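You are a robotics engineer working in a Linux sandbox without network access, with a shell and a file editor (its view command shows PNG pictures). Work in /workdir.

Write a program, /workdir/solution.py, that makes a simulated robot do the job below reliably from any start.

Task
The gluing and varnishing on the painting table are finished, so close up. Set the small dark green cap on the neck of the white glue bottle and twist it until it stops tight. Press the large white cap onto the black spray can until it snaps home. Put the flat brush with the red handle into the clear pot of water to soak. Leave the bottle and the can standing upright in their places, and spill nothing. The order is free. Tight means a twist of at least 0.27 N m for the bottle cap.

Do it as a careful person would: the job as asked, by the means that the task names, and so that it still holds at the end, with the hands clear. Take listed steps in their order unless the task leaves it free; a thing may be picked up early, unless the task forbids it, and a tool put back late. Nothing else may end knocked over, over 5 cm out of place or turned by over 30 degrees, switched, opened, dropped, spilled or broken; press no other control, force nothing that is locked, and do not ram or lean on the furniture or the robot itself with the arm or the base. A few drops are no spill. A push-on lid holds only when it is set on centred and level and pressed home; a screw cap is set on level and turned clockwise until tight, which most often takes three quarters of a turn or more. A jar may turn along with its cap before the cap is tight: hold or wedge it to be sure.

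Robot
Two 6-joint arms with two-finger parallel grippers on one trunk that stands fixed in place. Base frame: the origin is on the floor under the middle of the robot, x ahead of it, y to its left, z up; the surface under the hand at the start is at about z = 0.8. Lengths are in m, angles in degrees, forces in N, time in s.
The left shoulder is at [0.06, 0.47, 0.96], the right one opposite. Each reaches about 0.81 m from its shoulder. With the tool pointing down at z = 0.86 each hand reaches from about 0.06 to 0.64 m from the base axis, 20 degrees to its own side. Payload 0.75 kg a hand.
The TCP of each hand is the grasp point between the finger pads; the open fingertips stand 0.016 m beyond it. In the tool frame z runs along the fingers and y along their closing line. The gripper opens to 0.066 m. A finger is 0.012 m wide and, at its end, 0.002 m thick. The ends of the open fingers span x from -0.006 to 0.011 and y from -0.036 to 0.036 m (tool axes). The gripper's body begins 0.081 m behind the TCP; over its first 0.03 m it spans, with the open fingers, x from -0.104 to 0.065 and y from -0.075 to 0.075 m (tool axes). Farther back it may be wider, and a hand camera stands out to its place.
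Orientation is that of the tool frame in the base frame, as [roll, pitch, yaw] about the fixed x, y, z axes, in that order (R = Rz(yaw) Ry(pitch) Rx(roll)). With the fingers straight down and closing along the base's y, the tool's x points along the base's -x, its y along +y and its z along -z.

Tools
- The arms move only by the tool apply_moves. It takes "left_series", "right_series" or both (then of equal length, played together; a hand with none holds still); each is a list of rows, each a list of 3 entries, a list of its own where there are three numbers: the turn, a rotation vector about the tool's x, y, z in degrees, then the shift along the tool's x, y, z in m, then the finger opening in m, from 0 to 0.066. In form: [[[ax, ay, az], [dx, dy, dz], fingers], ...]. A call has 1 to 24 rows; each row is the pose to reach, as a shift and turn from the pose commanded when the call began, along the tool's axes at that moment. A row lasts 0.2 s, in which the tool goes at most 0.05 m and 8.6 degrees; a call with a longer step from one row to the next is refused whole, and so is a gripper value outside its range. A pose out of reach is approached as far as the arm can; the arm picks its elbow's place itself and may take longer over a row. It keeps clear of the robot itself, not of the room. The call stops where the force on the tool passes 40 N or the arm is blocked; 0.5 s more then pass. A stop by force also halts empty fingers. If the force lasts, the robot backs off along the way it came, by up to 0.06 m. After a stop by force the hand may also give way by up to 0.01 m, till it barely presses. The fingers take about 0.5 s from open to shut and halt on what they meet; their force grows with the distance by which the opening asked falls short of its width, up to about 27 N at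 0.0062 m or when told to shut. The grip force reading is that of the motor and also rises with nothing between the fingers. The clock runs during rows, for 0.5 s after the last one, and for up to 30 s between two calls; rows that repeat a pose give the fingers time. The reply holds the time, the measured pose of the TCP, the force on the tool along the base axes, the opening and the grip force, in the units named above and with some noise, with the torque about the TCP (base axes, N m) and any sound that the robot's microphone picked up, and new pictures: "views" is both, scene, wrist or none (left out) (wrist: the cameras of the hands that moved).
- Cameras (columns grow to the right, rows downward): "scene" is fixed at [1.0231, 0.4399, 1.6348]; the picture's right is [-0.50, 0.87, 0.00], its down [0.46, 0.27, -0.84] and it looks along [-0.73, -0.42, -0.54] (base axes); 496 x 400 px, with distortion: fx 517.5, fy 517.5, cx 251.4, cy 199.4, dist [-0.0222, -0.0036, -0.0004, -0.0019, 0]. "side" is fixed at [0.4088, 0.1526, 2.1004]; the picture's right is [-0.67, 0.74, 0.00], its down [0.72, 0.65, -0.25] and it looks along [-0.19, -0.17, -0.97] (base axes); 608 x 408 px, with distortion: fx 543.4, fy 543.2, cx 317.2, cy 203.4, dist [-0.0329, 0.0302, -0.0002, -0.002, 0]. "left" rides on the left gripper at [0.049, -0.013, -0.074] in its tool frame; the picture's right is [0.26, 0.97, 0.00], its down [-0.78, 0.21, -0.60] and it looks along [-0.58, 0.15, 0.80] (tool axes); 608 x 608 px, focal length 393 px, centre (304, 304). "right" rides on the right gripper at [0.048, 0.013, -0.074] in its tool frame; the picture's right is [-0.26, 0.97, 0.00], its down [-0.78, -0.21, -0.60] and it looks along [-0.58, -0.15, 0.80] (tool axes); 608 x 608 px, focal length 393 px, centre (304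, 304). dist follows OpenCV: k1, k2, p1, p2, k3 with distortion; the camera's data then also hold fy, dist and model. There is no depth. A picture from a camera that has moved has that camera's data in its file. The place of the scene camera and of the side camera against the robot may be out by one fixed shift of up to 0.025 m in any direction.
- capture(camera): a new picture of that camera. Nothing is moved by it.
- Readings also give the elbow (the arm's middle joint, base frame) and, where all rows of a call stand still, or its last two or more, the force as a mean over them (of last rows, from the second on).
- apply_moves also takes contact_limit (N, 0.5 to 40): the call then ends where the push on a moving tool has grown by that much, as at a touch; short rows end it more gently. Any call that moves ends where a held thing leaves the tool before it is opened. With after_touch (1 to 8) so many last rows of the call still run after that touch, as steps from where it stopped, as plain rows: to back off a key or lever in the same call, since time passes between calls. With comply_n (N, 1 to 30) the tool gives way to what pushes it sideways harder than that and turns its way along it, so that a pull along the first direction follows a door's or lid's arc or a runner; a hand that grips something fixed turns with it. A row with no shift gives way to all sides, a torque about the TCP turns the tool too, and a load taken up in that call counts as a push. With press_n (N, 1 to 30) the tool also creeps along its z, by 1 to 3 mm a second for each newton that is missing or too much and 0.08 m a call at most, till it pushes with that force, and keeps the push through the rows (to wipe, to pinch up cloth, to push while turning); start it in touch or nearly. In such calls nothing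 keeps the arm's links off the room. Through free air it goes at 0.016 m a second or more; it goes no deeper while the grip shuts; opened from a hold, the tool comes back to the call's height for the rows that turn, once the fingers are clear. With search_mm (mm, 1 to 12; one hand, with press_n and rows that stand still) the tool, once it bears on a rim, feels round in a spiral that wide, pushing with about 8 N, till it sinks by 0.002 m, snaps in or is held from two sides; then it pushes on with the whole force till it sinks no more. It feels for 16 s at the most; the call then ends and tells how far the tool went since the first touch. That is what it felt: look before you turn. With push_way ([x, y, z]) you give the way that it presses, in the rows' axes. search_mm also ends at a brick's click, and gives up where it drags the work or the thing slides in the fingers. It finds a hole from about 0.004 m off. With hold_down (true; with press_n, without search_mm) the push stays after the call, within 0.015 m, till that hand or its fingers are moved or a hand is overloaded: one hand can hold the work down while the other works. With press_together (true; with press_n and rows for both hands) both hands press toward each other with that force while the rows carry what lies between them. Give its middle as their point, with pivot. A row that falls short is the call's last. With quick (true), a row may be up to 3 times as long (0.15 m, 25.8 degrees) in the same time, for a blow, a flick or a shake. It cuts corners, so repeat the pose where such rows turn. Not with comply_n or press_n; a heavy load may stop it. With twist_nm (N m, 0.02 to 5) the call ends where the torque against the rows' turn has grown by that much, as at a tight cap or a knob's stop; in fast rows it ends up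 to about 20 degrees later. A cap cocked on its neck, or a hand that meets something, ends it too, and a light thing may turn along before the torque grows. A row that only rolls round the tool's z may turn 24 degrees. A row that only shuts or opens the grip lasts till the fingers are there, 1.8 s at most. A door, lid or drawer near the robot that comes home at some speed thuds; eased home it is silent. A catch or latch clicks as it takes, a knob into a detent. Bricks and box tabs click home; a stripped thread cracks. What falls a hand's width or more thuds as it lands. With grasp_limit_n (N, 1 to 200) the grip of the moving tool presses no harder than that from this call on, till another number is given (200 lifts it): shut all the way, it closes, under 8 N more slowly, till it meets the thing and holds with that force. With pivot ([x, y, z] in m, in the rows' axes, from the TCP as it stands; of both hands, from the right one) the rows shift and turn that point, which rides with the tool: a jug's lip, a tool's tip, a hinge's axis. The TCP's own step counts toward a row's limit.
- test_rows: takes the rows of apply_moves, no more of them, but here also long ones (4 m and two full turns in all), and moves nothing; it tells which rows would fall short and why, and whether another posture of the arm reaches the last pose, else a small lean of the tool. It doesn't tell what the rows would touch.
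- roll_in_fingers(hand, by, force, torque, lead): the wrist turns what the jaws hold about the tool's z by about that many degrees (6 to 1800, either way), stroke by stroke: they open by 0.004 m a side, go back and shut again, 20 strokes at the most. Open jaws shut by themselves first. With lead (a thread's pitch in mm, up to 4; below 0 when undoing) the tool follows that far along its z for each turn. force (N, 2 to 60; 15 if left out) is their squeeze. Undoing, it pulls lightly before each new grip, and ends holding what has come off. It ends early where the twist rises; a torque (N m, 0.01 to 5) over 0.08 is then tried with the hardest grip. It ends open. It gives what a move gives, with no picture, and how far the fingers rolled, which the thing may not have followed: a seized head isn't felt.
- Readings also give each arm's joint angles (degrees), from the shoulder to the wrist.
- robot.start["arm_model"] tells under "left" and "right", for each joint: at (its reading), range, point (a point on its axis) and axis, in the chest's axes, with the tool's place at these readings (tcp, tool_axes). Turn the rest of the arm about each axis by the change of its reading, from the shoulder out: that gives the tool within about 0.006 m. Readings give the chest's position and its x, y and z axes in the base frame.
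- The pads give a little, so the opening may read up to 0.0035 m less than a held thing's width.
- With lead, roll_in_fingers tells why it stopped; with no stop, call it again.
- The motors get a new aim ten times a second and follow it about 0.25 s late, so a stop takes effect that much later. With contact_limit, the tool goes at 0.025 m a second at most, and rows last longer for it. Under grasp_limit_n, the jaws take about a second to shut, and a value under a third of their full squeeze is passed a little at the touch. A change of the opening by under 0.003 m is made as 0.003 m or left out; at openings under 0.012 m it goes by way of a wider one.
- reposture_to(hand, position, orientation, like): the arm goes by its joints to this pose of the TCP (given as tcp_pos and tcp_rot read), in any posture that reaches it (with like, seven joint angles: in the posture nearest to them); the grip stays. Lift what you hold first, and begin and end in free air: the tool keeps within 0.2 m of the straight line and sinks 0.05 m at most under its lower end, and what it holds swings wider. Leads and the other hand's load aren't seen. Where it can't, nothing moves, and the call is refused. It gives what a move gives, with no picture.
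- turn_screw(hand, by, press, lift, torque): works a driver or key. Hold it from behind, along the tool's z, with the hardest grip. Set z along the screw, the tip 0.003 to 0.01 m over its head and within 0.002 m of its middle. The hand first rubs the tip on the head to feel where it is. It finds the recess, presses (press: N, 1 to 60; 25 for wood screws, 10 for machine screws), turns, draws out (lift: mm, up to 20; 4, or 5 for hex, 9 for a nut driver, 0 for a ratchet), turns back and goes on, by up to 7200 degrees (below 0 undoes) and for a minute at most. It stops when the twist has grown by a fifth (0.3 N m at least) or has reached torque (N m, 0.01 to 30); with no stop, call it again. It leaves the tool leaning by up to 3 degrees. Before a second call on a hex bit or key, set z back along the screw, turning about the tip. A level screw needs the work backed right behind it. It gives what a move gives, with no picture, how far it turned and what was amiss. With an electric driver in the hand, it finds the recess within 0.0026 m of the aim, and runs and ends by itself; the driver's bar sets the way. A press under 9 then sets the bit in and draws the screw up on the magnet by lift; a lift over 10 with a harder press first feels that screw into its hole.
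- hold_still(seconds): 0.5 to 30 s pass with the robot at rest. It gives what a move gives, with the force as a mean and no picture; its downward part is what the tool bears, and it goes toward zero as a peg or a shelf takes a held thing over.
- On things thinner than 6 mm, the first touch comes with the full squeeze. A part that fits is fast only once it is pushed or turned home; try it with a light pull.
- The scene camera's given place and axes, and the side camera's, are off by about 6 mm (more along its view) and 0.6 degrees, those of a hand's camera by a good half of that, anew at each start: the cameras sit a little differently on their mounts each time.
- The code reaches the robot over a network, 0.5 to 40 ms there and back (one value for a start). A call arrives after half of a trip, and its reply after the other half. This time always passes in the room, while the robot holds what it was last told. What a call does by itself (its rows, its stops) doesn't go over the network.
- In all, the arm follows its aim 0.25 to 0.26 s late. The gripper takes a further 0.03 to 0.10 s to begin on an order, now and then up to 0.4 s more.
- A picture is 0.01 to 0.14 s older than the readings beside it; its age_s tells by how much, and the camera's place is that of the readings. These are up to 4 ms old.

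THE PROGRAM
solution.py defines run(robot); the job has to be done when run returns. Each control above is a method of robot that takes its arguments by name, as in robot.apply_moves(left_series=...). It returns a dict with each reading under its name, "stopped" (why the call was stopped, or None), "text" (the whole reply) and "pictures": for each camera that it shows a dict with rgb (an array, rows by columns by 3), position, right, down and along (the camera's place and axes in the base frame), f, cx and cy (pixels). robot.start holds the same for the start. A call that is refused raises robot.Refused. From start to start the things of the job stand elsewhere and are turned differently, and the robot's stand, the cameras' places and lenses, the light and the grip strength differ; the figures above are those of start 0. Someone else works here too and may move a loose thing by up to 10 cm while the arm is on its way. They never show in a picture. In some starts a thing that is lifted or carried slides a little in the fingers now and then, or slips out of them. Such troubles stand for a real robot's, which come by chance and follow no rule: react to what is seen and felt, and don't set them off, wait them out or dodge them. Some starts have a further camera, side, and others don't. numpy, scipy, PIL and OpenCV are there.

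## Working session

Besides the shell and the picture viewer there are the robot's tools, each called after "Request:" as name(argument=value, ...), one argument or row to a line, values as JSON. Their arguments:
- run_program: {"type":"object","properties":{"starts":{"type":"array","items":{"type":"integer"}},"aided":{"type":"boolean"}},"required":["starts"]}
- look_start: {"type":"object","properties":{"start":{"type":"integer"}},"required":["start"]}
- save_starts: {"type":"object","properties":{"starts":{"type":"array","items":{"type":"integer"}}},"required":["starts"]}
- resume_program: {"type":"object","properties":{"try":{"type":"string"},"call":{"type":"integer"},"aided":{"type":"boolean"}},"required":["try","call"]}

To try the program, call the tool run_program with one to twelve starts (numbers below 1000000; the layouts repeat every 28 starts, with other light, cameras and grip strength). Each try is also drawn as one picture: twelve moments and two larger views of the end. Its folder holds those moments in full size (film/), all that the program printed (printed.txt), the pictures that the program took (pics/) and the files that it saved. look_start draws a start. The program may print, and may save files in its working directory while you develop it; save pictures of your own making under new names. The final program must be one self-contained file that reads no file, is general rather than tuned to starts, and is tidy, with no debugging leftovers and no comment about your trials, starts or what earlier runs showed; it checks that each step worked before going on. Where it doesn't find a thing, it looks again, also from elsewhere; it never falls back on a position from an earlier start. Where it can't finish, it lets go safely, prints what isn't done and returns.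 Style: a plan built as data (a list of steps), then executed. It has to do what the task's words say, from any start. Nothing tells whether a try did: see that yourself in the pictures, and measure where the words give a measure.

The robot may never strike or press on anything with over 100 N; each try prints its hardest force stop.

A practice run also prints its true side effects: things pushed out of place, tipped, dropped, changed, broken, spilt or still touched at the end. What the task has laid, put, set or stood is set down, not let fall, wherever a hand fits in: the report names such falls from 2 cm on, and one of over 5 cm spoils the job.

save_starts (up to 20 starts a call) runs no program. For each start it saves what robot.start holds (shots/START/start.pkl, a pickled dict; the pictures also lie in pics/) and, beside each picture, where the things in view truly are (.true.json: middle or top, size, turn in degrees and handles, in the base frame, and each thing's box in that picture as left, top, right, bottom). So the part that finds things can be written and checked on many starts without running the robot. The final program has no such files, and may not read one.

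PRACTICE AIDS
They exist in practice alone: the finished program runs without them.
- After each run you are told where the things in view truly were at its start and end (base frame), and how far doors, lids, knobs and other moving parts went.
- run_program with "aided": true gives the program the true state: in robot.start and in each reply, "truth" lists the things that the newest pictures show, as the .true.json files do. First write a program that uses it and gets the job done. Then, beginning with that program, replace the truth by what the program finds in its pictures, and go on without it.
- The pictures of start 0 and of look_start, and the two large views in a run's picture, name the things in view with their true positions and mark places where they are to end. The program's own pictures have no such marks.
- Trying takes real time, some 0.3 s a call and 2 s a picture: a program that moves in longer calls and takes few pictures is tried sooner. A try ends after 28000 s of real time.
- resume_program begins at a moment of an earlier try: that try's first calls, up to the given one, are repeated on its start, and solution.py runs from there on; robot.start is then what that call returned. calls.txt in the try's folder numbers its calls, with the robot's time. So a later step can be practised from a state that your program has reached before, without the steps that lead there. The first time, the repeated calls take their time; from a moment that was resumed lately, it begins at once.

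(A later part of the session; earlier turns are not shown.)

```bash
cd /workdir/dev; wc -l src/*.py; cat src/1_geometry.py src/2_arm.py
```

```text
  124 src/1_geometry.py
  403 src/2_arm.py
  132 src/3_vision.py
   87 src/4_calibration.py
  179 src/5_things.py
  310 src/6_scene.py
  327 src/7_job.py
   54 src/8_plan.py
 1616 total
"""Close up the painting table: cap the spray can and the glue bottle, and put the brush to soak.

The hand cameras survey the table, which also calibrates both arms. Each thing is then found by
fitting its outline to the pictures, and looked at again from close by before it is touched.
Lengths are in metres, angles in degrees, forces in newtons.
"""
from contextlib import suppress
from copy import copy
from dataclasses import dataclass, replace
from itertools import combinations, cycle, product

import cv2
import numpy as np
from scipy.spatial import cKDTree
from scipy.spatial.transform import Rotation

TABLE = 0.8
UP = np.array([0.0, 0.0, 1.0])


class Trouble(Exception):
    """A step did not work."""


# ---------------------------------------------------------------- geometry

def unit(v):
    return v / np.maximum(np.linalg.norm(v, axis=-1, keepdims=True), 1e-12)


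def turn(axis, degrees):
    """Rotation matrices about the x, y or z axis."""
    angle = np.radians(degrees)
    k = 'xyz'.index(axis)
    i, j = (k + 1) % 3, (k + 2) % 3
    R = np.zeros(np.shape(angle) + (3, 3))
    R[..., k, k] = 1
    R[..., i, i] = R[..., j, j] = np.cos(angle)
    R[..., j, i], R[..., i, j] = np.sin(angle), -np.sin(angle)
    return R


def from_rotvec(v):
    return Rotation.from_rotvec(v, degrees=True).as_matrix()


def to_rotvec(R):
    return Rotation.from_matrix(R).as_rotvec(degrees=True)


def swing(a, b):
    """The least rotation that takes direction a to direction b."""
    return Rotation.align_vectors([b], [a])[0].as_matrix()


def angle_between(a, b):
    return np.degrees(np.arccos(np.clip(unit(a) @ unit(b), -1, 1)))


def bearing(v):
    return np.degrees(np.arctan2(v[1], v[0]))


def pointing(heading, tilt=0.0, roll=0.0):
    """Tool axes: fingers down, leant by tilt toward heading, then rolled about themselves."""
    return turn('z', heading) @ turn('y', 180 - tilt) @ turn('z', roll)


class Pose:
    """A place p with axes R; both may have a leading batch axis."""

    def __init__(self, p=(0, 0, 0), R=np.eye(3)):
        self.p, self.R = np.array(p, float), np.array(R, float)

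    @property
    def axis(self):
        return self.R[..., 2]

    def __call__(self, points):
        """Take an array of points from this frame into its parent."""
        return np.asarray(points) @ self.R.swapaxes(-1, -2) + self.p[..., None, :]

    def __matmul__(self, other):
        return Pose(self.p + self.R @ other.p, self.R @ other.R)

    def inverse(self):
        return Pose(-self.R.T @ self.p, self.R.T)

    def shifted(self, shift):
        return Pose(self.p + shift, self.R)

    def nudged(self, six):
        """Shift and turn along the pose's own axes."""
        return self @ Pose(six[:3], from_rotvec(six[3:]))

    def offset_to(self, other):
        """The shift and turn, along the pose's own axes, that lead to another pose."""
        step = self.inverse() @ other
        return np.r_[step.p, to_rotvec(step.R)]


def jacobian(function, x, step=1e-3):
    value = function(x)
    return value, np.stack([(function(x + d) - value) / step for d in np.eye(len(x)) * step], -1)


def robust_step(x, residual, slope, scale, noise):
    """One Gauss-Newton step that ignores residuals far over scale; x has a unit normal prior."""
    weight = 1 / (1 + (residual / scale) ** 2) ** 2 / noise ** 2
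    normal = slope.T @ (slope * weight[:, None]) + np.eye(len(x))
    return x - np.linalg.solve(normal, slope.T @ (weight * residual) + x)


def block(near, far, spacing=0.009):
    """Points on a solid between two rectangles, each given as (x0, x1, y0, y1, z)."""
    near, far = np.array(near), np.array(far)
    span = np.maximum(near[[1, 3]] - near[[0, 2]], far[[1, 3]] - far[[0, 2]])
    counts = np.ceil(np.abs(np.r_[span, far[4] - near[4]]) / spacing).astype(int) + 1
    grid = np.stack(np.meshgrid(*[np.linspace(0, 1, n) for n in counts]), -1).reshape(-1, 3)
    u, v, w = grid[((grid == 0) | (grid == 1)).any(1)].T
    x0, x1, y0, y1, z = (near + w[:, None] * (far - near)).T
    return np.c_[x0 + u * (x1 - x0), y0 + v * (y1 - y0), z]


# ---------------------------------------------------------------- the arms

UPPER_ARM, ELBOW_OFFSET, FOREARM, HAND_LENGTH = 0.3, 0.06, 0.3, 0.1997
LINK_RADIUS = 0.035
JOINT_LOW = np.array([-170, -98, 8, -165, -98, -165])
JOINT_HIGH = np.array([170, 65, 172, 165, 120, 165])
FRICTION_BAND = np.array([0.04, 0.85, 0.2, 0.08, 0.2, 0.06])  # how far a joint trails its command
JOINT_LEVERS = np.radians([0.6, 0.6, 0.5, 0.2, 0.25, 0.12])  # the hand's travel for each degree
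WRIST_TO_TOOL = turn('y', 90)
STRAIGHT_WRIST = 12  # within this bend of the wrist, rows cannot steer the arm
FULLY_OPEN = 0.066
PLATFORM_EDGE, PLATFORM_TOP = 0.195, 0.825
LEAST_ROOM, AMPLE_ROOM, SAFE_ROOM = 0.007, 0.025, 0.05

# The hand in its tool frame: finger rail, motor, the two cameras and the wrist.
HAND_BODY = np.vstack([block((*face, z0), (*face, z1), 0.012) for face, z0, z1 in [
    ((-0.017, 0.021, -0.076, 0.076), -0.097, -0.073),
    ((-0.040, 0.018, -0.020, 0.020), -0.135, -0.097),
    ((-0.115, -0.060, -0.023, 0.023), -0.140, -0.095),
    ((0.042, 0.063, -0.027, 0.027), -0.093, -0.070),
    ((-0.022, 0.022, -0.022, 0.022), -0.200, -0.135)]])
# One finger, with its pad in the plane y = 0.
FINGER_BASE = (-0.021, 0.021, 0.0, 0.032)
FINGER = np.vstack([block((*FINGER_BASE, -0.05), (-0.003, 0.007, 0.0, 0.002, 0.016)),
                    block((*FINGER_BASE, -0.073), (*FINGER_BASE, -0.05), 0.012)])
FINGER_OUTLINE = np.array([[13.7, 15.45, -15.2], [7.4, 2.1, 16.0], [7.4, 0.07, 16.0],
                           [-2.3, -0.04, 15.85], [-17.15, 4.05, -25.2]]) / 1000
PAD_MIDDLE, PAD_END, PAD_TIP = np.array([[0.0025, 0.0, z] for z in (0.0, 0.009, 0.0115)])


def both_fingers(points, opening):
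    """Points of one finger, placed on both sides of the jaws."""
    one = points + [0, opening / 2, 0]
    return [one, one * [1, -1, 1]]


class Arm:
    """One arm. Its joint angles q are the true ones: the readings plus the calibrated offsets."""

    def __init__(self, robot, name):
        self.robot, self.name = robot, name
        self.side = 1 if name == 'left' else -1
        self.shoulder = np.array([0.06, 0.47 * self.side, 0.96])
        self.offsets = np.zeros(6)
        self.opening = FULLY_OPEN
        self.reports = ''  # the words of its replies
        self.held = self.hold = None  # the thing in the jaws and its pose in the tool frame
        self.read(robot.start)
        self.command = self.reading
        self.slack = np.zeros(6)  # where each command stands within its joint's friction band
        self.camera_as_read = self.frames(self.reading)[0].inverse() @ camera_pose(
            robot.start['pictures'][name])
        self.camera = self.camera_as_read

    # Kinematics

    def frames(self, q):
        """The tool's pose, the elbow and the wrist centre at these joint angles."""
        q = np.moveaxis(np.asarray(q, float), -1, 0)
        waist = turn('z', -self.side * q[0])
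        elbow = self.shoulder + waist @ turn('y', q[1]) @ [ELBOW_OFFSET, 0, UPPER_ARM]
        forearm = waist @ turn('y', q[1] + q[2] - 90)
        wrist = elbow + FOREARM * forearm[..., 0]
        R = (forearm @ turn('x', -self.side * q[3]) @ turn('y', q[4])
             @ turn('x', -self.side * q[5]) @ WRIST_TO_TOOL)
        return Pose(wrist + HAND_LENGTH * R[..., 2], R), elbow, wrist

    def solve(self, pose, near=None):
        """Joint angles for a pose, with the wrist bent the way that is nearer to near, or None."""
        near = [0, 0, 0, 0, 90, 0] if near is None else near
        x, y, z = pose.p - HAND_LENGTH * pose.axis - self.shoulder
        upper, kink = np.hypot(UPPER_ARM, ELBOW_OFFSET), np.arctan2(ELBOW_OFFSET, UPPER_ARM)
        cosine = (x * x + y * y + z * z - upper ** 2 - FOREARM ** 2) / (2 * upper * FOREARM)
        if abs(cosine) > 0.97:
            return None
        bend = np.arccos(cosine)
        lean = np.arctan2(np.hypot(x, y), z) - np.arctan2(
            FOREARM * np.sin(bend), upper + FOREARM * cosine)
        waist, shoulder, elbow = np.degrees([np.arctan2(y, x), lean - kink, bend + kink])
        M = (turn('z', waist) @ turn('y', shoulder + elbow - 90)).T @ pose.R @ WRIST_TO_TOOL.T
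        choices = [np.r_[waist, shoulder, elbow, np.degrees([
            np.arctan2(s * M[1, 0], -s * M[2, 0]), s * np.arccos(np.clip(M[0, 0], -1, 1)),
            np.arctan2(s * M[0, 1], s * M[0, 2])])] for s in (1, -1)]
        choices = np.array(choices) * [-self.side, 1, 1, -self.side, 1, -self.side]
        q = min(choices, key=lambda q: np.abs(q - near)[3:5].sum())
        return q if np.all(q >= JOINT_LOW) and np.all(q <= JOINT_HIGH) else None

    def sharpen(self, q, pose):
        """Refine coarse joint readings with the finer reading of the tool's pose."""
        weight = np.array([2e4, 2e4, 2e4, 30, 30, 30])
        error, slope = jacobian(lambda a: weight * pose.offset_to(self.frames(a)[0]), q)
        return q - np.linalg.solve(slope.T @ slope + 30 * np.eye(6), slope.T @ error)

    def line(self, start, goal, spacing=0.01):
        """Joint angles along a straight move from posture start to pose goal, or None."""
        origin = self.frames(start)[0]
        six = origin.offset_to(goal)
        count = int(max(np.linalg.norm(six[:3]) / spacing, np.linalg.norm(six[3:]) / 3)) + 1
        path = [start]
        for k in range(1, count + 1):
            q = self.solve(origin.nudged(six * k / count), path[-1])
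            if q is None or np.abs(q - path[-1]).max() > 25:
                return None
            path.append(q)

    def at_ease(self, q):
        """Whether postures keep away from the joints' limits and from a straight wrist or elbow."""
        return bool(np.all((q > JOINT_LOW + [6, 6, 22, 6, 6, 6]) & (q < JOINT_HIGH - 6))
                    and np.all(np.abs(q[..., 4]) > STRAIGHT_WRIST + 3))

    def stray(self, q, dice):
        """An easy posture at random near q, most often with the hand higher up."""
        while True:
            other = q + dice.normal([0, -12, 4, 0, 8, 0], [8, 9, 10, 15, 15, 25]) * dice.uniform(0.3, 2)
            if self.at_ease(other) and -20 < other[0] < 88:
                return other

    def link_points(self, q):
        """Points along the middle of the upper arm and the forearm."""
        _, elbow, wrist = self.frames(q)
        share = np.linspace(0, 1, 12)[:, None]
        elbow, wrist = elbow[..., None, :], wrist[..., None, :]
        return np.concatenate([elbow + share * (end - elbow) for end in (self.shoulder, wrist)], -2)

    # Readings

    def read(self, reply):
        def get(key):
            return np.array(reply[f'{self.name}_{key}'], float)
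        R = Rotation.from_euler('xyz', get('tcp_rot'), degrees=True).as_matrix()
        self.reading = self.sharpen(np.delete(get('joint angles'), 2), Pose(get('tcp_pos'), R))
        self.width = float(get('gripper_width'))
        self.force, self.moment = get('wrist_force'), get('moment')

    @property
    def q(self):
        return self.reading + self.offsets

    @property
    def pose(self):
        return self.frames(self.q)[0]

    @property
    def load(self):
        """Points of the held thing in the tool frame."""
        return self.hold(self.held.shape.points) if self.held else np.zeros((0, 3))

    def is_empty(self):
        return self.width < 0.005

    # Motion

    def note(self, reply, command=None):
        """Take in the reply to a move, and the joint command that it ended on if that is known."""
        lag = lag_before = self.command - self.reading
        self.read(reply)
        self.reports += reply['text']
        if command is not None and not reply['stopped']:
            lag = np.clip(command - self.reading, -3, 3)
        self.command = self.reading + lag
        self.slack = np.clip(self.slack + lag - lag_before, -FRICTION_BAND, FRICTION_BAND)

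    def play(self, commands, **options):
        """Send up to 24 joint commands as rows."""
        base = self.frames(self.command)[0]
        steps = [base.offset_to(self.frames(command)[0]) for command in commands]
        rows = [[six[3:].tolist(), six[:3].tolist(), self.opening] for six in steps]
        reply = self.robot.apply_moves(**{f'{self.name}_series': rows}, **options)
        self.note(reply, None if 'press_n' in options else commands[-1])
        if reply['stopped']:
            raise Trouble(reply['stopped'])

    def reposture(self, q):
        """Go to a posture by the joints."""
        command = self.command + q - self.q
        pose = self.frames(command)[0]
        reply = self.robot.reposture_to(
            hand=self.name, position=pose.p.tolist(), like=np.insert(command, 2, 0).tolist(),
            orientation=Rotation.from_matrix(pose.R).as_euler('xyz', degrees=True).tolist())
        self.note(reply, command)
        if reply['stopped'] or np.abs(self.q - q).max() > 15:
            raise Trouble(f'the {self.name} arm did not get to its new posture')

    def follow(self, path, pace=1.0):
        """Move along a path of postures, easing in and out and leading each joint's friction."""
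        path = np.vstack([self.q, path[1:]])
        tool = self.frames(path)[0]
        turned = np.linalg.norm(to_rotvec(tool.R[:-1].swapaxes(1, 2) @ tool.R[1:]), axis=1)
        moved = np.linalg.norm(np.diff(tool.p, axis=0), axis=1)
        swung = np.abs(np.diff(path, axis=0)).max(1)
        rows = np.max([moved / 0.018, turned / 4.2, swung / 5], axis=0) / pace
        rows = np.r_[0, np.cumsum(rows + 1e-9)]
        phase = np.linspace(0, 1, int(rows[-1]) + 2)
        marks = rows[-1] * (phase - 0.6 * np.sin(2 * np.pi * phase) / (2 * np.pi))
        postures = np.stack([np.interp(marks, rows, joint) for joint in path.T], 1)
        aims, slack = [self.q + self.slack], self.slack
        for previous, q in zip(postures, postures[1:]):
            slack = np.clip(slack + 8 * (q - previous), -FRICTION_BAND, FRICTION_BAND)
            aims.append(q + slack)
        for first in range(0, len(aims) - 1, 24):
            part = np.array(aims[first:first + 25])
            self.play(self.command + part[1:] - part[0])
            if np.linalg.norm(self.frames(part[-1])[0].p - self.pose.p) > 0.03:
                raise Trouble(f'the {self.name} arm fell short')

    def sweep(self, path):
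        """Follow a long path, which may lead through postures with a straight wrist."""
        straight = np.abs(path[:, 4]) < STRAIGHT_WRIST
        first = np.r_[straight, True].argmax()
        if first > 1:
            self.follow(path[:first])
        if first < len(path):
            last = first + np.r_[~straight[first:-1], True].argmax()
            self.reposture(path[last])
            if last < len(path) - 1:
                self.sweep(path[last:])

    def slide(self, goal, pace=1.0):
        """Move straight to a pose."""
        path = self.line(self.q, goal)
        if path is None:
            raise Trouble(f'the {self.name} arm cannot make the move')
        self.follow(path, pace)

    def reach(self, goal, pace=1.0, tolerance=0.002):
        """Move straight to a pose through free air and settle there.

        The big joints stick too much for fine moves, so the wrist takes out the last sideways
        error, with a little roll to and fro that works it loose.
        """
        for attempt in range(3):
            if attempt and np.linalg.norm(goal.p - self.pose.p) < 0.002:
                break
            self.slide(goal, pace)
        for _ in range(4):
            pose, _, wrist = self.frames(self.q)
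            if np.linalg.norm(np.cross(goal.p - pose.p, pose.axis)) < tolerance:
                break
            R = swing(pose.axis, unit(goal.p - wrist)) @ pose.R
            q = self.solve(Pose(wrist + HAND_LENGTH * R[:, 2], R), self.q)
            if q is not None:
                self.follow([self.q, q + [0, 0, 0, 0, 0, 3.5], q])

    def jaws(self, opening):
        self.opening = opening
        self.play([self.command] * 3)

    def clockwise(self, degrees):
        """The change of the joints that turns the tool clockwise about its fingers."""
        return np.array([0, 0, 0, 0, 0, -self.side * degrees])

    def roll(self, degrees):
        for _ in range(2):
            self.play(np.linspace(self.command, self.command + self.clockwise(degrees / 2), 9)[1:])

    def press(self, force, rows=8, change=0.0):
        """Push straight down, while the joints' commands change by so much."""
        commands = np.linspace(self.command, self.command + change, rows + 1)[1:]
        self.play(commands, press_n=force, push_way=(-self.frames(self.command)[0].R[2]).tolist())

    def press_until(self, done, forces):
        """Push down harder and harder, taking back what the soft joints give way to the side."""
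        start = self.pose
        for force in forces:
            q = self.solve(Pose([*start.p[:2], self.pose.p[2]], start.R), self.q)
            self.press(force, change=0.0 if q is None else q - self.q)
            if done():
                return True
        return False

    def lower_to_touch(self):
        """Go down until the hand or its load bears on something."""
        for _ in range(8):
            height = self.pose.p[2]
            self.press(2, 24)
            if height - self.pose.p[2] < 0.01:
                return


@dataclass
class Move:
    """Poses to pass through, the posture at the first of them, and the room on the way."""
    poses: list
    posture: np.ndarray
    room: float
    score: float = 0.0


class Obstacles:
    """What an arm has to keep clear of: points on things and on the other arm, and the furniture."""

    def __init__(self, arm, clouds, other, opening, load):
        self.arm, self.ends = arm, np.vstack([*both_fingers(FINGER, opening), load])
        other_hand = other.pose(np.vstack([HAND_BODY, *both_fingers(FINGER, other.width)]))
        self.solids = cKDTree(np.vstack([other_hand, *clouds]), balanced_tree=False)
        self.links = cKDTree(other.link_points(other.q))

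    def gaps(self, points, radius=0.0):
        """How far balls round these points are from the nearest obstacle, up to the safe margin."""
        solids, links = (tree.query(points, distance_upper_bound=SAFE_ROOM + girth)[0] - girth
                         for tree, girth in ((self.solids, radius), (self.links, radius + LINK_RADIUS)))
        return np.minimum(solids, links).clip(None, SAFE_ROOM)

    @staticmethod
    def headroom(points):
        """Each point's distance from the table top and from the robot's platform."""
        beyond = np.maximum(points[..., [0, 2]] - [PLATFORM_EDGE, PLATFORM_TOP], 0)
        return np.minimum(points[..., 2] - TABLE, np.linalg.norm(beyond, axis=-1))

    def clearance(self, path, dip=0.0, stride=1):
        """The room that arm, hand and load have at each posture of a path.

        The fingers and the load may come closer to the table by dip.
        """
        tool, links = self.arm.frames(path)[0], self.arm.link_points(path)
        body, ends = tool(HAND_BODY[::stride]), tool(self.ends[::stride])
        return np.min([room.min(1) for room in (
            self.gaps(body), self.gaps(ends), self.gaps(links, LINK_RADIUS), self.headroom(body),
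            self.headroom(ends) + dip, self.headroom(links) - LINK_RADIUS)], axis=0)

    def rate(self, poses, near, needed):
        """The straight move through poses, if the arm can make it with the needed room."""
        arm = self.arm
        last = arm.solve(poses[-1], near)
        if last is None or not arm.at_ease(last) or self.clearance([last], 0.03, 5) <= needed:
            return None
        path = [arm.solve(poses[0], near)]
        for pose in poses[1:]:
            leg = None if path[-1] is None else arm.line(path[-1], pose, 0.025)
            path.extend([None] if leg is None else leg[1:])
        if path[-1] is None or not arm.at_ease(np.array(path)):
            return None
        reserve = 0.0007 * (min(q[2] for q in path) - 20)  # a stretched arm is clumsy
        for stride in (7, 1):
            room = min(reserve, self.clearance(path, 0.03, stride).min())
            if room <= needed:
                return None
        return Move(poses, path[0], room)

    def choose(self, options, near=None, least=LEAST_ROOM):
        """Of (cost, poses) pairs, take a cheap one with ample room."""
        best = None
        for cost, poses in sorted(options, key=lambda option: option[0]):
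            needed = max(least, best.score + cost) if best else least
            if needed >= AMPLE_ROOM:
                break
            move = self.rate(poses, near, needed)
            if move:
                best = replace(move, score=min(move.room, AMPLE_ROOM) - cost)
        if best is None:
            raise Trouble(f'the {self.arm.name} hand has no room to work')
        return best

    def route(self, goal):
        """A path of postures from the present one to goal that keeps well clear between its ends."""
        def span(change):
            return np.linalg.norm(change * JOINT_LEVERS, axis=-1)

        def leg(a, b):
            return np.linspace(a, b, int(span(b - a) / 0.015) + 2)

        def is_free(a, b):
            path = leg(a, b)
            away = span(path[:, None] - ends)
            needed = np.minimum(wanted, (at_ends + 3 * wanted * away).min(1))
            return all(np.all(self.clearance(path[::k], stride=k) >= needed[::k]) for k in (5, 1))

        ends, dice = np.array([self.arm.q, goal]), np.random.default_rng(0)
        at_ends = self.clearance(ends) - 0.003
        for wanted in (0.035, 0.02, 0.01):
            stops = connect(*ends, is_free, span, lambda q: self.arm.stray(q, dice))
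            if stops:
                return np.vstack([leg(a, b) for a, b in zip(stops, stops[1:])])
        raise Trouble(f'the {self.arm.name} arm has no clear way')


def connect(start, goal, is_free, span, stray):
    """Stops that link start to goal by free legs, or None. Chains grow from both ends until two meet."""
    if is_free(start, goal):
        return [start, goal]
    trees = [[start]], [[goal]]
    for k in range(300):
        ours, theirs = trees[k % 2], trees[1 - k % 2]
        chain = ours[k // 2 % len(ours)]
        stop = stray(chain[-1])
        if is_free(chain[-1], stop):
            ours.append(chain + [stop])
            other = min(theirs, key=lambda other: span(other[-1] - stop))
            if is_free(stop, other[-1]):
                stops = (ours[-1] + other[::-1])[::-1 if k % 2 else 1]
                for i in reversed(range(1, len(stops) - 1)):
                    if is_free(stops[i - 1], stops[i + 1]):
                        del stops[i]
                return stops
    return None


def camera_pose(picture):
    axes = np.array([picture['right'], picture['down'], picture['along']], float).T
    return Pose(picture['position'], Rotation.from_matrix(axes).as_matrix())
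```

```bash
cd /workdir/dev; cat src/3_vision.py src/4_calibration.py src/5_things.py
```

```text
# ---------------------------------------------------------------- pictures

class View:
    """A picture from a hand camera, placed by the arm's calibration."""

    def __init__(self, arm, picture):
        self.arm, self.opening = arm, arm.width
        self.rgb = picture['rgb']
        self.image = cv2.GaussianBlur(self.rgb.astype(np.float32), (0, 0), 0.8)
        self.focal, self.centre = picture['f'], np.array([picture['cx'], picture['cy']]) - 0.5
        tool = camera_pose(picture) @ arm.camera_as_read.inverse()
        self.reading = arm.sharpen(arm.reading, tool)
        self.free = np.ones(self.rgb.shape[:2], np.uint8)  # pixels that the hand does not cover

    @property
    def tool(self):
        return self.arm.frames(self.reading + self.arm.offsets)[0]

    @property
    def pose(self):
        return self.tool @ self.arm.camera

    def project(self, points, frame=Pose()):
        """Pixels of points that are given in a frame."""
        local = (self.pose.inverse() @ frame)(points)
        return local[..., :2] / np.maximum(local[..., 2:], 0.01) * self.focal + self.centre

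    def rays(self, pixels):
        """Unit directions through pixels, in the camera's axes."""
        return unit(np.c_[(pixels - self.centre) / self.focal, np.ones(len(pixels))])

    def cover(self, points, frame):
        """Rule out the part of the picture that a convex body hides."""
        points = points[(self.pose.inverse() @ frame)(points)[:, 2] > 0.005]
        if len(points):
            hull = cv2.convexHull(self.project(points, frame).clip(-5000, 5000).astype(np.int32))
            cv2.fillConvexPoly(self.free, hull, 0)
            cv2.polylines(self.free, [hull], True, 0, 8)

    def cover_fingers(self, opening=None):
        self.free = np.ones_like(self.free)
        for finger in both_fingers(FINGER[FINGER[:, 2] > -0.06], opening or self.opening):
            self.cover(finger, self.tool)

    def look_up(self, image, pixels):
        """An image's values at pixels; 0 beyond its border."""
        column, row = np.moveaxis(np.rint(pixels).astype(int), -1, 0)
        inside = (column > 2) & (row > 2) & (column < image.shape[1] - 3) & (row < image.shape[0] - 3)
        return (image[row * inside, column * inside].T * inside.T).T

    def grain(self):
        """The direction of the edges round each pixel, as doubled angles."""
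        field = edge_directions(self.image, 4) * self.free
        return cv2.GaussianBlur(field.real, (0, 0), 3) + 1j * cv2.GaussianBlur(field.imag, (0, 0), 3)

    def trace(self, outline, pose):
        """The points of an outline that are in sight, with their pixels and normals."""
        points, tangents = outline((pose.inverse() @ self.pose).p)
        pixels = self.project(points, pose)
        normals = unit(self.project(points + 1e-4 * tangents, pose) - pixels)[:, ::-1] * [1, -1]
        seen = self.look_up(self.free, pixels) > 0
        return points[seen], pixels[seen], normals[seen]

    def edges(self, pixels, normals, reach):
        """Distance along each normal to the best edge within reach, and that edge's contrast.

        Only edges that run square to the normal count.
        """
        steps = np.arange(-reach - 2, reach + 3)
        lines = pixels[:, None] + normals[:, None] * steps[:, None]
        sideways = normals[:, None, ::-1] * [1, -1]
        profiles = np.array([cv2.remap(self.image, (lines + k * sideways).astype(np.float32), None,
                                       cv2.INTER_LINEAR, borderMode=cv2.BORDER_REPLICATE)
                             for k in (-1.5, 0, 1.5)])
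        slope = np.linalg.norm((profiles[:, :, 2:] - profiles[:, :, :-2]).mean(0), axis=2)
        skew = np.linalg.norm(profiles[2] - profiles[0], axis=2)[:, 2:-2] / 1.5
        before, here, after = slope[:, :-2], slope[:, 1:-1], slope[:, 2:]
        peaks = ((here >= before) & (here >= after) & (skew < 0.45 * here)) * here
        peaks = peaks * self.look_up(self.free, lines[:, 2:-2])
        best = np.argmax(np.sqrt(peaks) * np.exp(-0.5 * (steps[2:-2] / reach) ** 2), axis=1)
        a, b, c, contrast = (v[np.arange(len(best)), best] for v in (before, here, after, peaks))
        return best - reach + (c - a) / np.maximum(4 * b - 2 * a - 2 * c, 1e-6), contrast


def edge_directions(image, faint):
    """Each pixel's edge normal as a doubled angle; edges that are much over faint count in full."""
    root = np.sqrt(image)
    slope = cv2.Sobel(root, -1, 1, 0) + 1j * cv2.Sobel(root, -1, 0, 1)
    return (slope ** 2).sum(2) / ((np.abs(slope) ** 2).sum(2) + faint)


def fit_outline(outline, place, x, views, reaches):
    """Move a model until its outline lies on the edges in the views.

    outline(eye) gives points and tangents in the model's frame; place(x) gives the model's pose
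    for x, in standard deviations. Returns the pose and the share of the outline that has an edge.
    """
    pose, support = place(x), 0.0
    for reach in reaches:
        nearby = [place(x + d) for d in np.eye(len(x)) * 1e-3]
        gaps, slopes, hits = [], [], []
        for view in views:
            points, pixels, normals = view.trace(outline, pose)
            if len(points) < 8:
                continue
            gap, contrast = view.edges(pixels, normals, reach)
            slope = np.stack([((view.project(points, other) - pixels) * normals).sum(1) / 1e-3
                              for other in nearby], 1)
            gaps.append(gap[contrast > 4])
            slopes.append(slope[contrast > 4])
            distance = np.linalg.norm(pose(points) - view.pose.p, axis=1)
            hits.extend((contrast > 4) & (np.abs(gap) < np.maximum(1.2, 4e-4 * view.focal / distance)))
        if not hits:
            return pose, 0.0
        gaps, slopes, start = np.concatenate(gaps), np.vstack(slopes), x
        for scale in (1.0, 0.6, 0.4):
            x = robust_step(x, slopes @ (x - start) - gaps, slopes, scale * reach, 1 + reach / 3)
        pose, support = place(x), np.sum(hits) / max(len(hits), 50)
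    return pose, support


def polyline(corners, spacing):
    """Points and tangents along a chain of corners."""
    pieces = []
    for a, b in zip(corners, corners[1:]):
        count = int(np.linalg.norm(b - a) / spacing) + 1
        share = (np.arange(count)[:, None] + 0.5) / count
        pieces.append(np.c_[a + share * (b - a), np.tile(unit(b - a), (count, 1))])
    pieces = np.vstack(pieces)
    return pieces[:, :3], pieces[:, 3:]


# ---------------------------------------------------------------- calibration

def calibrate_camera(arm, views):
    """Find the camera's place on the hand from the open fingers, which stay sharp in a mean picture."""
    mean = copy(views[0])
    mean.image, mean.free = np.mean([v.image for v in views], 0), np.ones_like(mean.free)
    sides = [polyline(corners, 0.0012) for corners in both_fingers(FINGER_OUTLINE, FULLY_OPEN)]
    outline = [np.vstack(parts) for parts in zip(*sides)]
    spread = np.array([0.004, 0.004, 0.004, 0.5, 0.5, 0.5])
    camera, tool = mean.pose, mean.tool

    def fit(guess):
        def place(x):
            return camera @ camera.nudged((guess + x) * spread).inverse() @ tool
        return fit_outline(lambda eye: outline, place, np.zeros(6), [mean], (20, 12, 8, 5, 3))

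    fingers, support = best_fit(fit(sign * d) for d in np.eye(6)[:3] for sign in (1, -1))
    if support < 0.7:
        raise Trouble(f'the {arm.name} camera does not show its fingers')
    arm.camera = fingers.inverse() @ camera


def features(view):
    """Rays, descriptors and 'lies on wood' flags of a view's feature points."""
    grey = cv2.cvtColor(view.rgb, cv2.COLOR_RGB2GRAY)
    sift = cv2.SIFT_create(1500, contrastThreshold=0.012, enable_precise_upscale=True)
    keys, descriptors = sift.detectAndCompute(grey, view.free)
    if len(keys) < 2:
        return np.zeros((2, 3)), np.zeros((2, 128)), np.zeros(2, bool)
    pixels = np.array([key.pt for key in keys])
    red, _, blue = cv2.blur(view.image, (11, 11))[tuple(pixels[:, ::-1].astype(int).T)].T
    return (view.rays(pixels), np.sqrt(descriptors / descriptors.sum(1, keepdims=True)),
            (red > 1.15 * blue) & (red > 70))


def match(a, b):
    """Index pairs of descriptors that are clearly each other's best match."""
    likeness = a @ b.T
    best = likeness.argmax(1)
    second, first = np.partition(likeness, -2, axis=1)[:, -2:].T
    good = (1 - first < 0.56 * (1 - second)) & (likeness.argmax(0)[best] == np.arange(len(a)))
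    return np.nonzero(good)[0], best[good]


def calibrate_joints(arms, views):
    """Find the joint offsets at which all views agree with each other and with the table's plane.

    Each camera may also lean a little about the fingertips, which the fingers alone cannot tell.
    """
    found = [features(view) for view in views]
    rows = []
    for i, j in combinations(range(len(views)), 2):
        if np.linalg.norm(views[i].pose.p - views[j].pose.p) > 0.03:
            (rays_a, a, wood_a), (rays_b, b, wood_b) = found[i], found[j]
            m, n = match(a, b)
            if len(m) >= 10:
                pairs = np.c_[np.full((len(m), 2), (i, j)), rays_a[m], rays_b[n], wood_a[m] & wood_b[n]]
                rows.append(pairs[::len(m) // 120 + 1])
    if len(rows) < len(views):
        raise Trouble('the pictures have too little in common')
    rows = np.vstack(rows)
    (first, second), wood = rows[:, :2].T.astype(int), rows[:, 8] > 0
    spread = np.array([0.7, 0.7, 0.7, 2.5, 2.5, 2.5, 0.3, 0.3])
    cameras = [arm.camera for arm in arms]

    def errors(x):
        """Pixel distances from the epipolar lines, and along them for points on the table."""
        for arm, camera, angles in zip(arms, cameras, x.reshape(2, 8) * spread):
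            arm.offsets, arm.camera = angles[:6], Pose(R=from_rotvec([*angles[6:], 0])) @ camera
        poses = [view.pose for view in views]
        p, R = np.array([c.p for c in poses]), np.array([c.R for c in poses])
        a = np.einsum('nij,nj->ni', R[first], rows[:, 2:5])
        b = np.einsum('nij,nj->ni', R[second], rows[:, 5:8])
        baseline = unit(p[second] - p[first])
        normal_a, normal_b = np.cross(baseline, a), np.cross(baseline, b)
        across = (normal_a * b).sum(1) / np.sqrt((normal_a ** 2 + normal_b ** 2).sum(1))
        hits = p[first] + a * ((TABLE - p[first, 2]) / np.minimum(a[:, 2], -0.05))[:, None]
        along = (np.cross(unit(hits - p[second]), b) * unit(normal_b)).sum(1)
        return np.r_[across, 0.7 * along[wood]] * views[0].focal

    x = np.zeros(16)
    for scale in (32, 24, 16, 12, 8, 6, 4, 3, 2, 1.4, 1, 0.7, 0.5, 0.5, 0.5):
        x = robust_step(x, *jacobian(errors, x), scale, max(scale, 1.5))
    if np.mean(np.abs(errors(x)[:len(rows)]) < 1) < 0.4:
        raise Trouble('the pictures do not agree with each other')


# ---------------------------------------------------------------- the things

class Round:
    """A round thing about its z axis. Profile and rings are (radius, height) pairs in mm."""

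    yaws = [0]

    def __init__(self, profile, rings, clear=False, false_tilt=0):
        self.profile, self.rings, self.clear = np.array(profile) / 1000, rings, clear
        self.false_tilt = false_tilt  # the tilt that highlights on a rounded edge can feign
        self.marks = [self.circle(r, z, min(0.003, r / 8)) for r, z in np.array(rings) / 1000]
        self.radius, self.height = self.profile.max(0)
        section = np.vstack([[0, 0], self.profile, [0, self.height]])
        line = polyline(np.insert(section, 1, 0, axis=1), 0.006)[0]
        self.points = np.vstack([self.circle(r, z, 0.006)[0]
                                 for r, z in np.vstack([line[:, ::2], self.profile])])

    @staticmethod
    def circle(radius, height, spacing):
        angle = np.linspace(0, 2 * np.pi, int(2 * np.pi * radius / spacing) + 4, endpoint=False)
        c, s = np.cos(angle), np.sin(angle)
        return np.c_[radius * c, radius * s, height + 0 * c], np.c_[-s, c, 0 * c]

    def radius_at(self, height):
        return np.interp(height, self.profile[:, 1], self.profile[:, 0], left=0, right=0)

    def with_cap(self, cap, height):
        """This shape under a cap that has its lower edge at a height."""
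        def stack(own, added):
            return [(r, z) for r, z in own if z < edge - 1] + [(r, z + edge) for r, z in added]

        edge, waist = 1000 * height, (1000 * self.radius_at(height - 0.002), -0.5)
        return Round(stack(1000 * self.profile, [waist, *1000 * cap.profile]),
                     stack(self.rings, cap.rings))

    def width_at(self, tool):
        """How wide the thing is between the fingers of a tool that is placed in its frame."""
        return 2 * self.radius_at(tool([[0, 0, 0], [0, 0, 0.015]])[:, 2]).max()

    @staticmethod
    def has_colour(views, pose):
        return True

    def outline(self, eye):
        """Points and tangents of the rings and of the silhouette, as far as the eye sees them."""
        parts = list(self.marks)
        wall, way = polyline(np.insert(self.profile, 1, 0, axis=1), 0.003)
        graze = (wall[:, 0] + way[:, 0] / way[:, 2] * (eye[2] - wall[:, 2])) / np.hypot(*eye[:2])
        keep = np.abs(graze) < 0.9
        for side in (1, -1):
            R = turn('z', bearing(eye) + side * np.degrees(np.arccos(graze[keep])))
            parts.append([np.einsum('nij,nj->ni', R, v[keep]) for v in (wall, way)])
        points, tangents = (np.vstack(v) for v in zip(*parts))
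        if self.clear:
            return points, tangents
        sight = points[:, None] + unit(eye - points)[:, None] * np.geomspace(0.002, 0.2, 20)[:, None]
        hidden = np.hypot(sight[..., 0], sight[..., 1]) < self.radius_at(sight[..., 2]) - 0.0004
        return points[~hidden.any(1)], tangents[~hidden.any(1)]


class Brush:
    """The flat brush: x runs from the handle's end to the bristles, and it lies on z = 0."""

    yaws = range(0, 360, 4)
    clear, height, false_tilt = False, 0.01, 0
    SIDE = np.array([(-97, 1), (-90, 4), (-80, 6.3), (-65, 8), (-50, 8.3), (-35, 7.3), (-20, 5.3),
                     (-12, 5.2), (0, 7), (10, 10.3), (18, 12), (28, 12.3), (95, 12.5)]) / 1000
    INLAY = np.array([(-66.5, 0), (-64, 2.8), (-56, 4.3), (-38, 4.3), (-29, 2.8), (-26, 0)]) / 1000
    FERRULE = np.array([[(x, -11), (x, 11)] for x in (28.5, 59.5)]) / 1000
    RED = np.array([(x, 0, 8) for x in (-20, -10, 0, 10, 20)]) / 1000
    TIP = np.array([0.096, 0, 0.005])

    def __init__(self):
        def mark(chains, height):
            lines = [polyline(np.insert(chain, 2, height, axis=1), 0.003) for chain in chains]
            return [np.vstack(parts) for parts in zip(*lines)]
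        self.marks = [mark([self.SIDE, self.SIDE * [1, -1]], 0.005),
                      mark([self.INLAY, self.INLAY * [1, -1], *self.FERRULE], 0.009)]
        self.points = np.vstack([self.marks[0][0][::2] + [0, 0, z] for z in (-0.004, 0.004)])

    def width_at(self, tool):
        return 2 * np.interp(tool([PAD_TIP])[0, 0], *self.SIDE.T)

    def has_colour(self, views, pose):
        """Whether the handle shows red in the views."""
        colours = np.vstack([view.look_up(view.image * view.free[..., None], view.project(self.RED, pose))
                             for view in views])
        red, green, blue = colours[colours.any(1)].T
        return np.sum((red > 1.6 * green) & (red > 1.6 * blue)) > 0.3 * len(red)

    def outline(self, eye):
        return [np.vstack(parts) for parts in zip(*self.marks)]


SHAPES = {
    'bottle': Round([(27, 0), (27.2, 95), (12, 138), (12, 157)],
                    [(27, 0), (27.4, 77.6), (27.4, 87.6), (10.7, 157)]),
    'bottle cap': Round([(15, 0), (15, 17), (13.8, 18)], [(15, 0), (13.8, 18)], false_tilt=7.5),
    'can': Round([(32.5, 0), (32.5, 188), (29, 190), (20, 205), (13.4, 209), (13.4, 213), (6.5, 214),
                  (5.9, 228.8)], [(32, 0), (32.5, 188.2), (13.4, 213), (5.9, 228.8)]),
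    'can cap': Round([(33, 0), (31.9, 51.5), (30.5, 54)], [(33.1, 0), (31.4, 52.9)], false_tilt=6),
    'pot': Round([(46.5, 0), (46.5, 97), (43, 106), (42.5, 119)],
                 [(46, 0), (46.2, 40), (42.5, 119)], clear=True),
    'brush': Brush(),
}


# ---------------------------------------------------------------- finding the things

SCATTER = np.random.default_rng(0).normal(0, 1.5, (2500, 6))  # in standard deviations
CELL = 0.002
GRID = np.stack(np.meshgrid(np.arange(0.15, 0.68, CELL), np.arange(-0.52, 0.52, CELL)), -1)


def shared_edges(views, height):
    """The edge directions, as doubled angles, that the views agree on in a level plane."""
    total, count = 0, 0.5
    for view in views:
        pixels = view.project(np.insert(GRID, 2, TABLE + height, axis=2)).astype(np.float32)
        seen = cv2.erode(view.look_up(view.free, pixels), np.ones((3, 3)))
        total = total + seen * edge_directions(cv2.remap(view.image, pixels, None, cv2.INTER_LINEAR), 10)
        count = count + seen
    return np.complex64(total / count)


def table_edge(views):
    """The x at which the bright table top begins."""
    strip = np.insert(GRID[np.abs(GRID[:, 0, 1]) < 0.3, :100], 2, TABLE, axis=2)
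    shades = []
    for view in views:
        pixels = view.project(strip)
        seen = view.look_up(view.free, pixels)
        shades.append(np.where(seen, view.look_up(view.image[..., 0], pixels), np.nan))
    profile = np.nanpercentile(shades, 35, axis=(0, 1))
    rise = profile[4:] - profile[:-4]
    return strip[0, np.nonzero(rise > 0.6 * np.nanmax(rise))[0][-1] + 1, 0]


def candidates(shape, views, count=6):
    """The likeliest poses for a shape that stands on the table."""
    fields = [shared_edges(views, points[0, 2]) for points, _ in shape.marks]
    scores = np.zeros((len(shape.yaws), *GRID.shape[:2]), np.float32)
    half = int(np.abs(shape.points[:, :2]).max() / CELL) + 2
    for score, yaw in zip(scores, shape.yaws):
        for field, mark in zip(fields, shape.marks):
            points, tangents = (v @ turn('z', yaw).T for v in mark)
            template = np.zeros((2 * half + 1, 2 * half + 1), np.complex64)
            column, row = np.rint(points[:, :2] / CELL).astype(int).T + half
            np.add.at(template, (row, column), -(tangents @ [1, 1j, 0]) ** 2)
            for part in (np.real, np.imag):
                score += cv2.filter2D(part(field), -1, part(template), borderType=cv2.BORDER_CONSTANT)
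    best = scores.max(0)
    rows, columns = np.nonzero(best == cv2.dilate(best, np.ones((7, 7))))
    order = np.argsort(-best[rows, columns])[:count]
    return [Pose([*GRID[r, c], TABLE], turn('z', shape.yaws[scores[:, r, c].argmax()]))
            for r, c in zip(rows[order], columns[order])]


def fit_shape(shape, frame, spread, views, offset=Pose(), start=np.zeros(6)):
    """Fit a shape that lies at an offset from a frame, which may be off by spread in its own axes."""
    return fit_outline(shape.outline, lambda x: frame.nudged(x * spread) @ offset, start, views,
                       (16, 10, 6, 4, 3, 2))


def track(shape, frame, spread, view, offset=Pose()):
    """Fit a shape to one view, starting from the likeliest of many poses round the expected one."""
    points, tangents = (v[::2] for v in shape.outline(((frame @ offset).inverse() @ view.pose).p))
    scattered = Pose(SCATTER[:, :3] * spread[:3], from_rotvec(SCATTER[:, 3:] * spread[3:]))
    pixels, ahead = (view.project(scattered(offset(v)), frame) for v in (points, points + 1e-4 * tangents))
    normals = unit(ahead - pixels) @ [1j, 1]
    scores = (view.look_up(view.grain(), pixels) * normals ** 2).real.mean(1)
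    starts = [np.zeros(6), *SCATTER[np.argsort(-scores)[:5]]]
    return best_fit(fit_shape(shape, frame, spread, [view], offset, start) for start in starts)


def best_fit(fits):
    return max(fits, key=lambda fit: fit[1], default=(None, 0.0))
```

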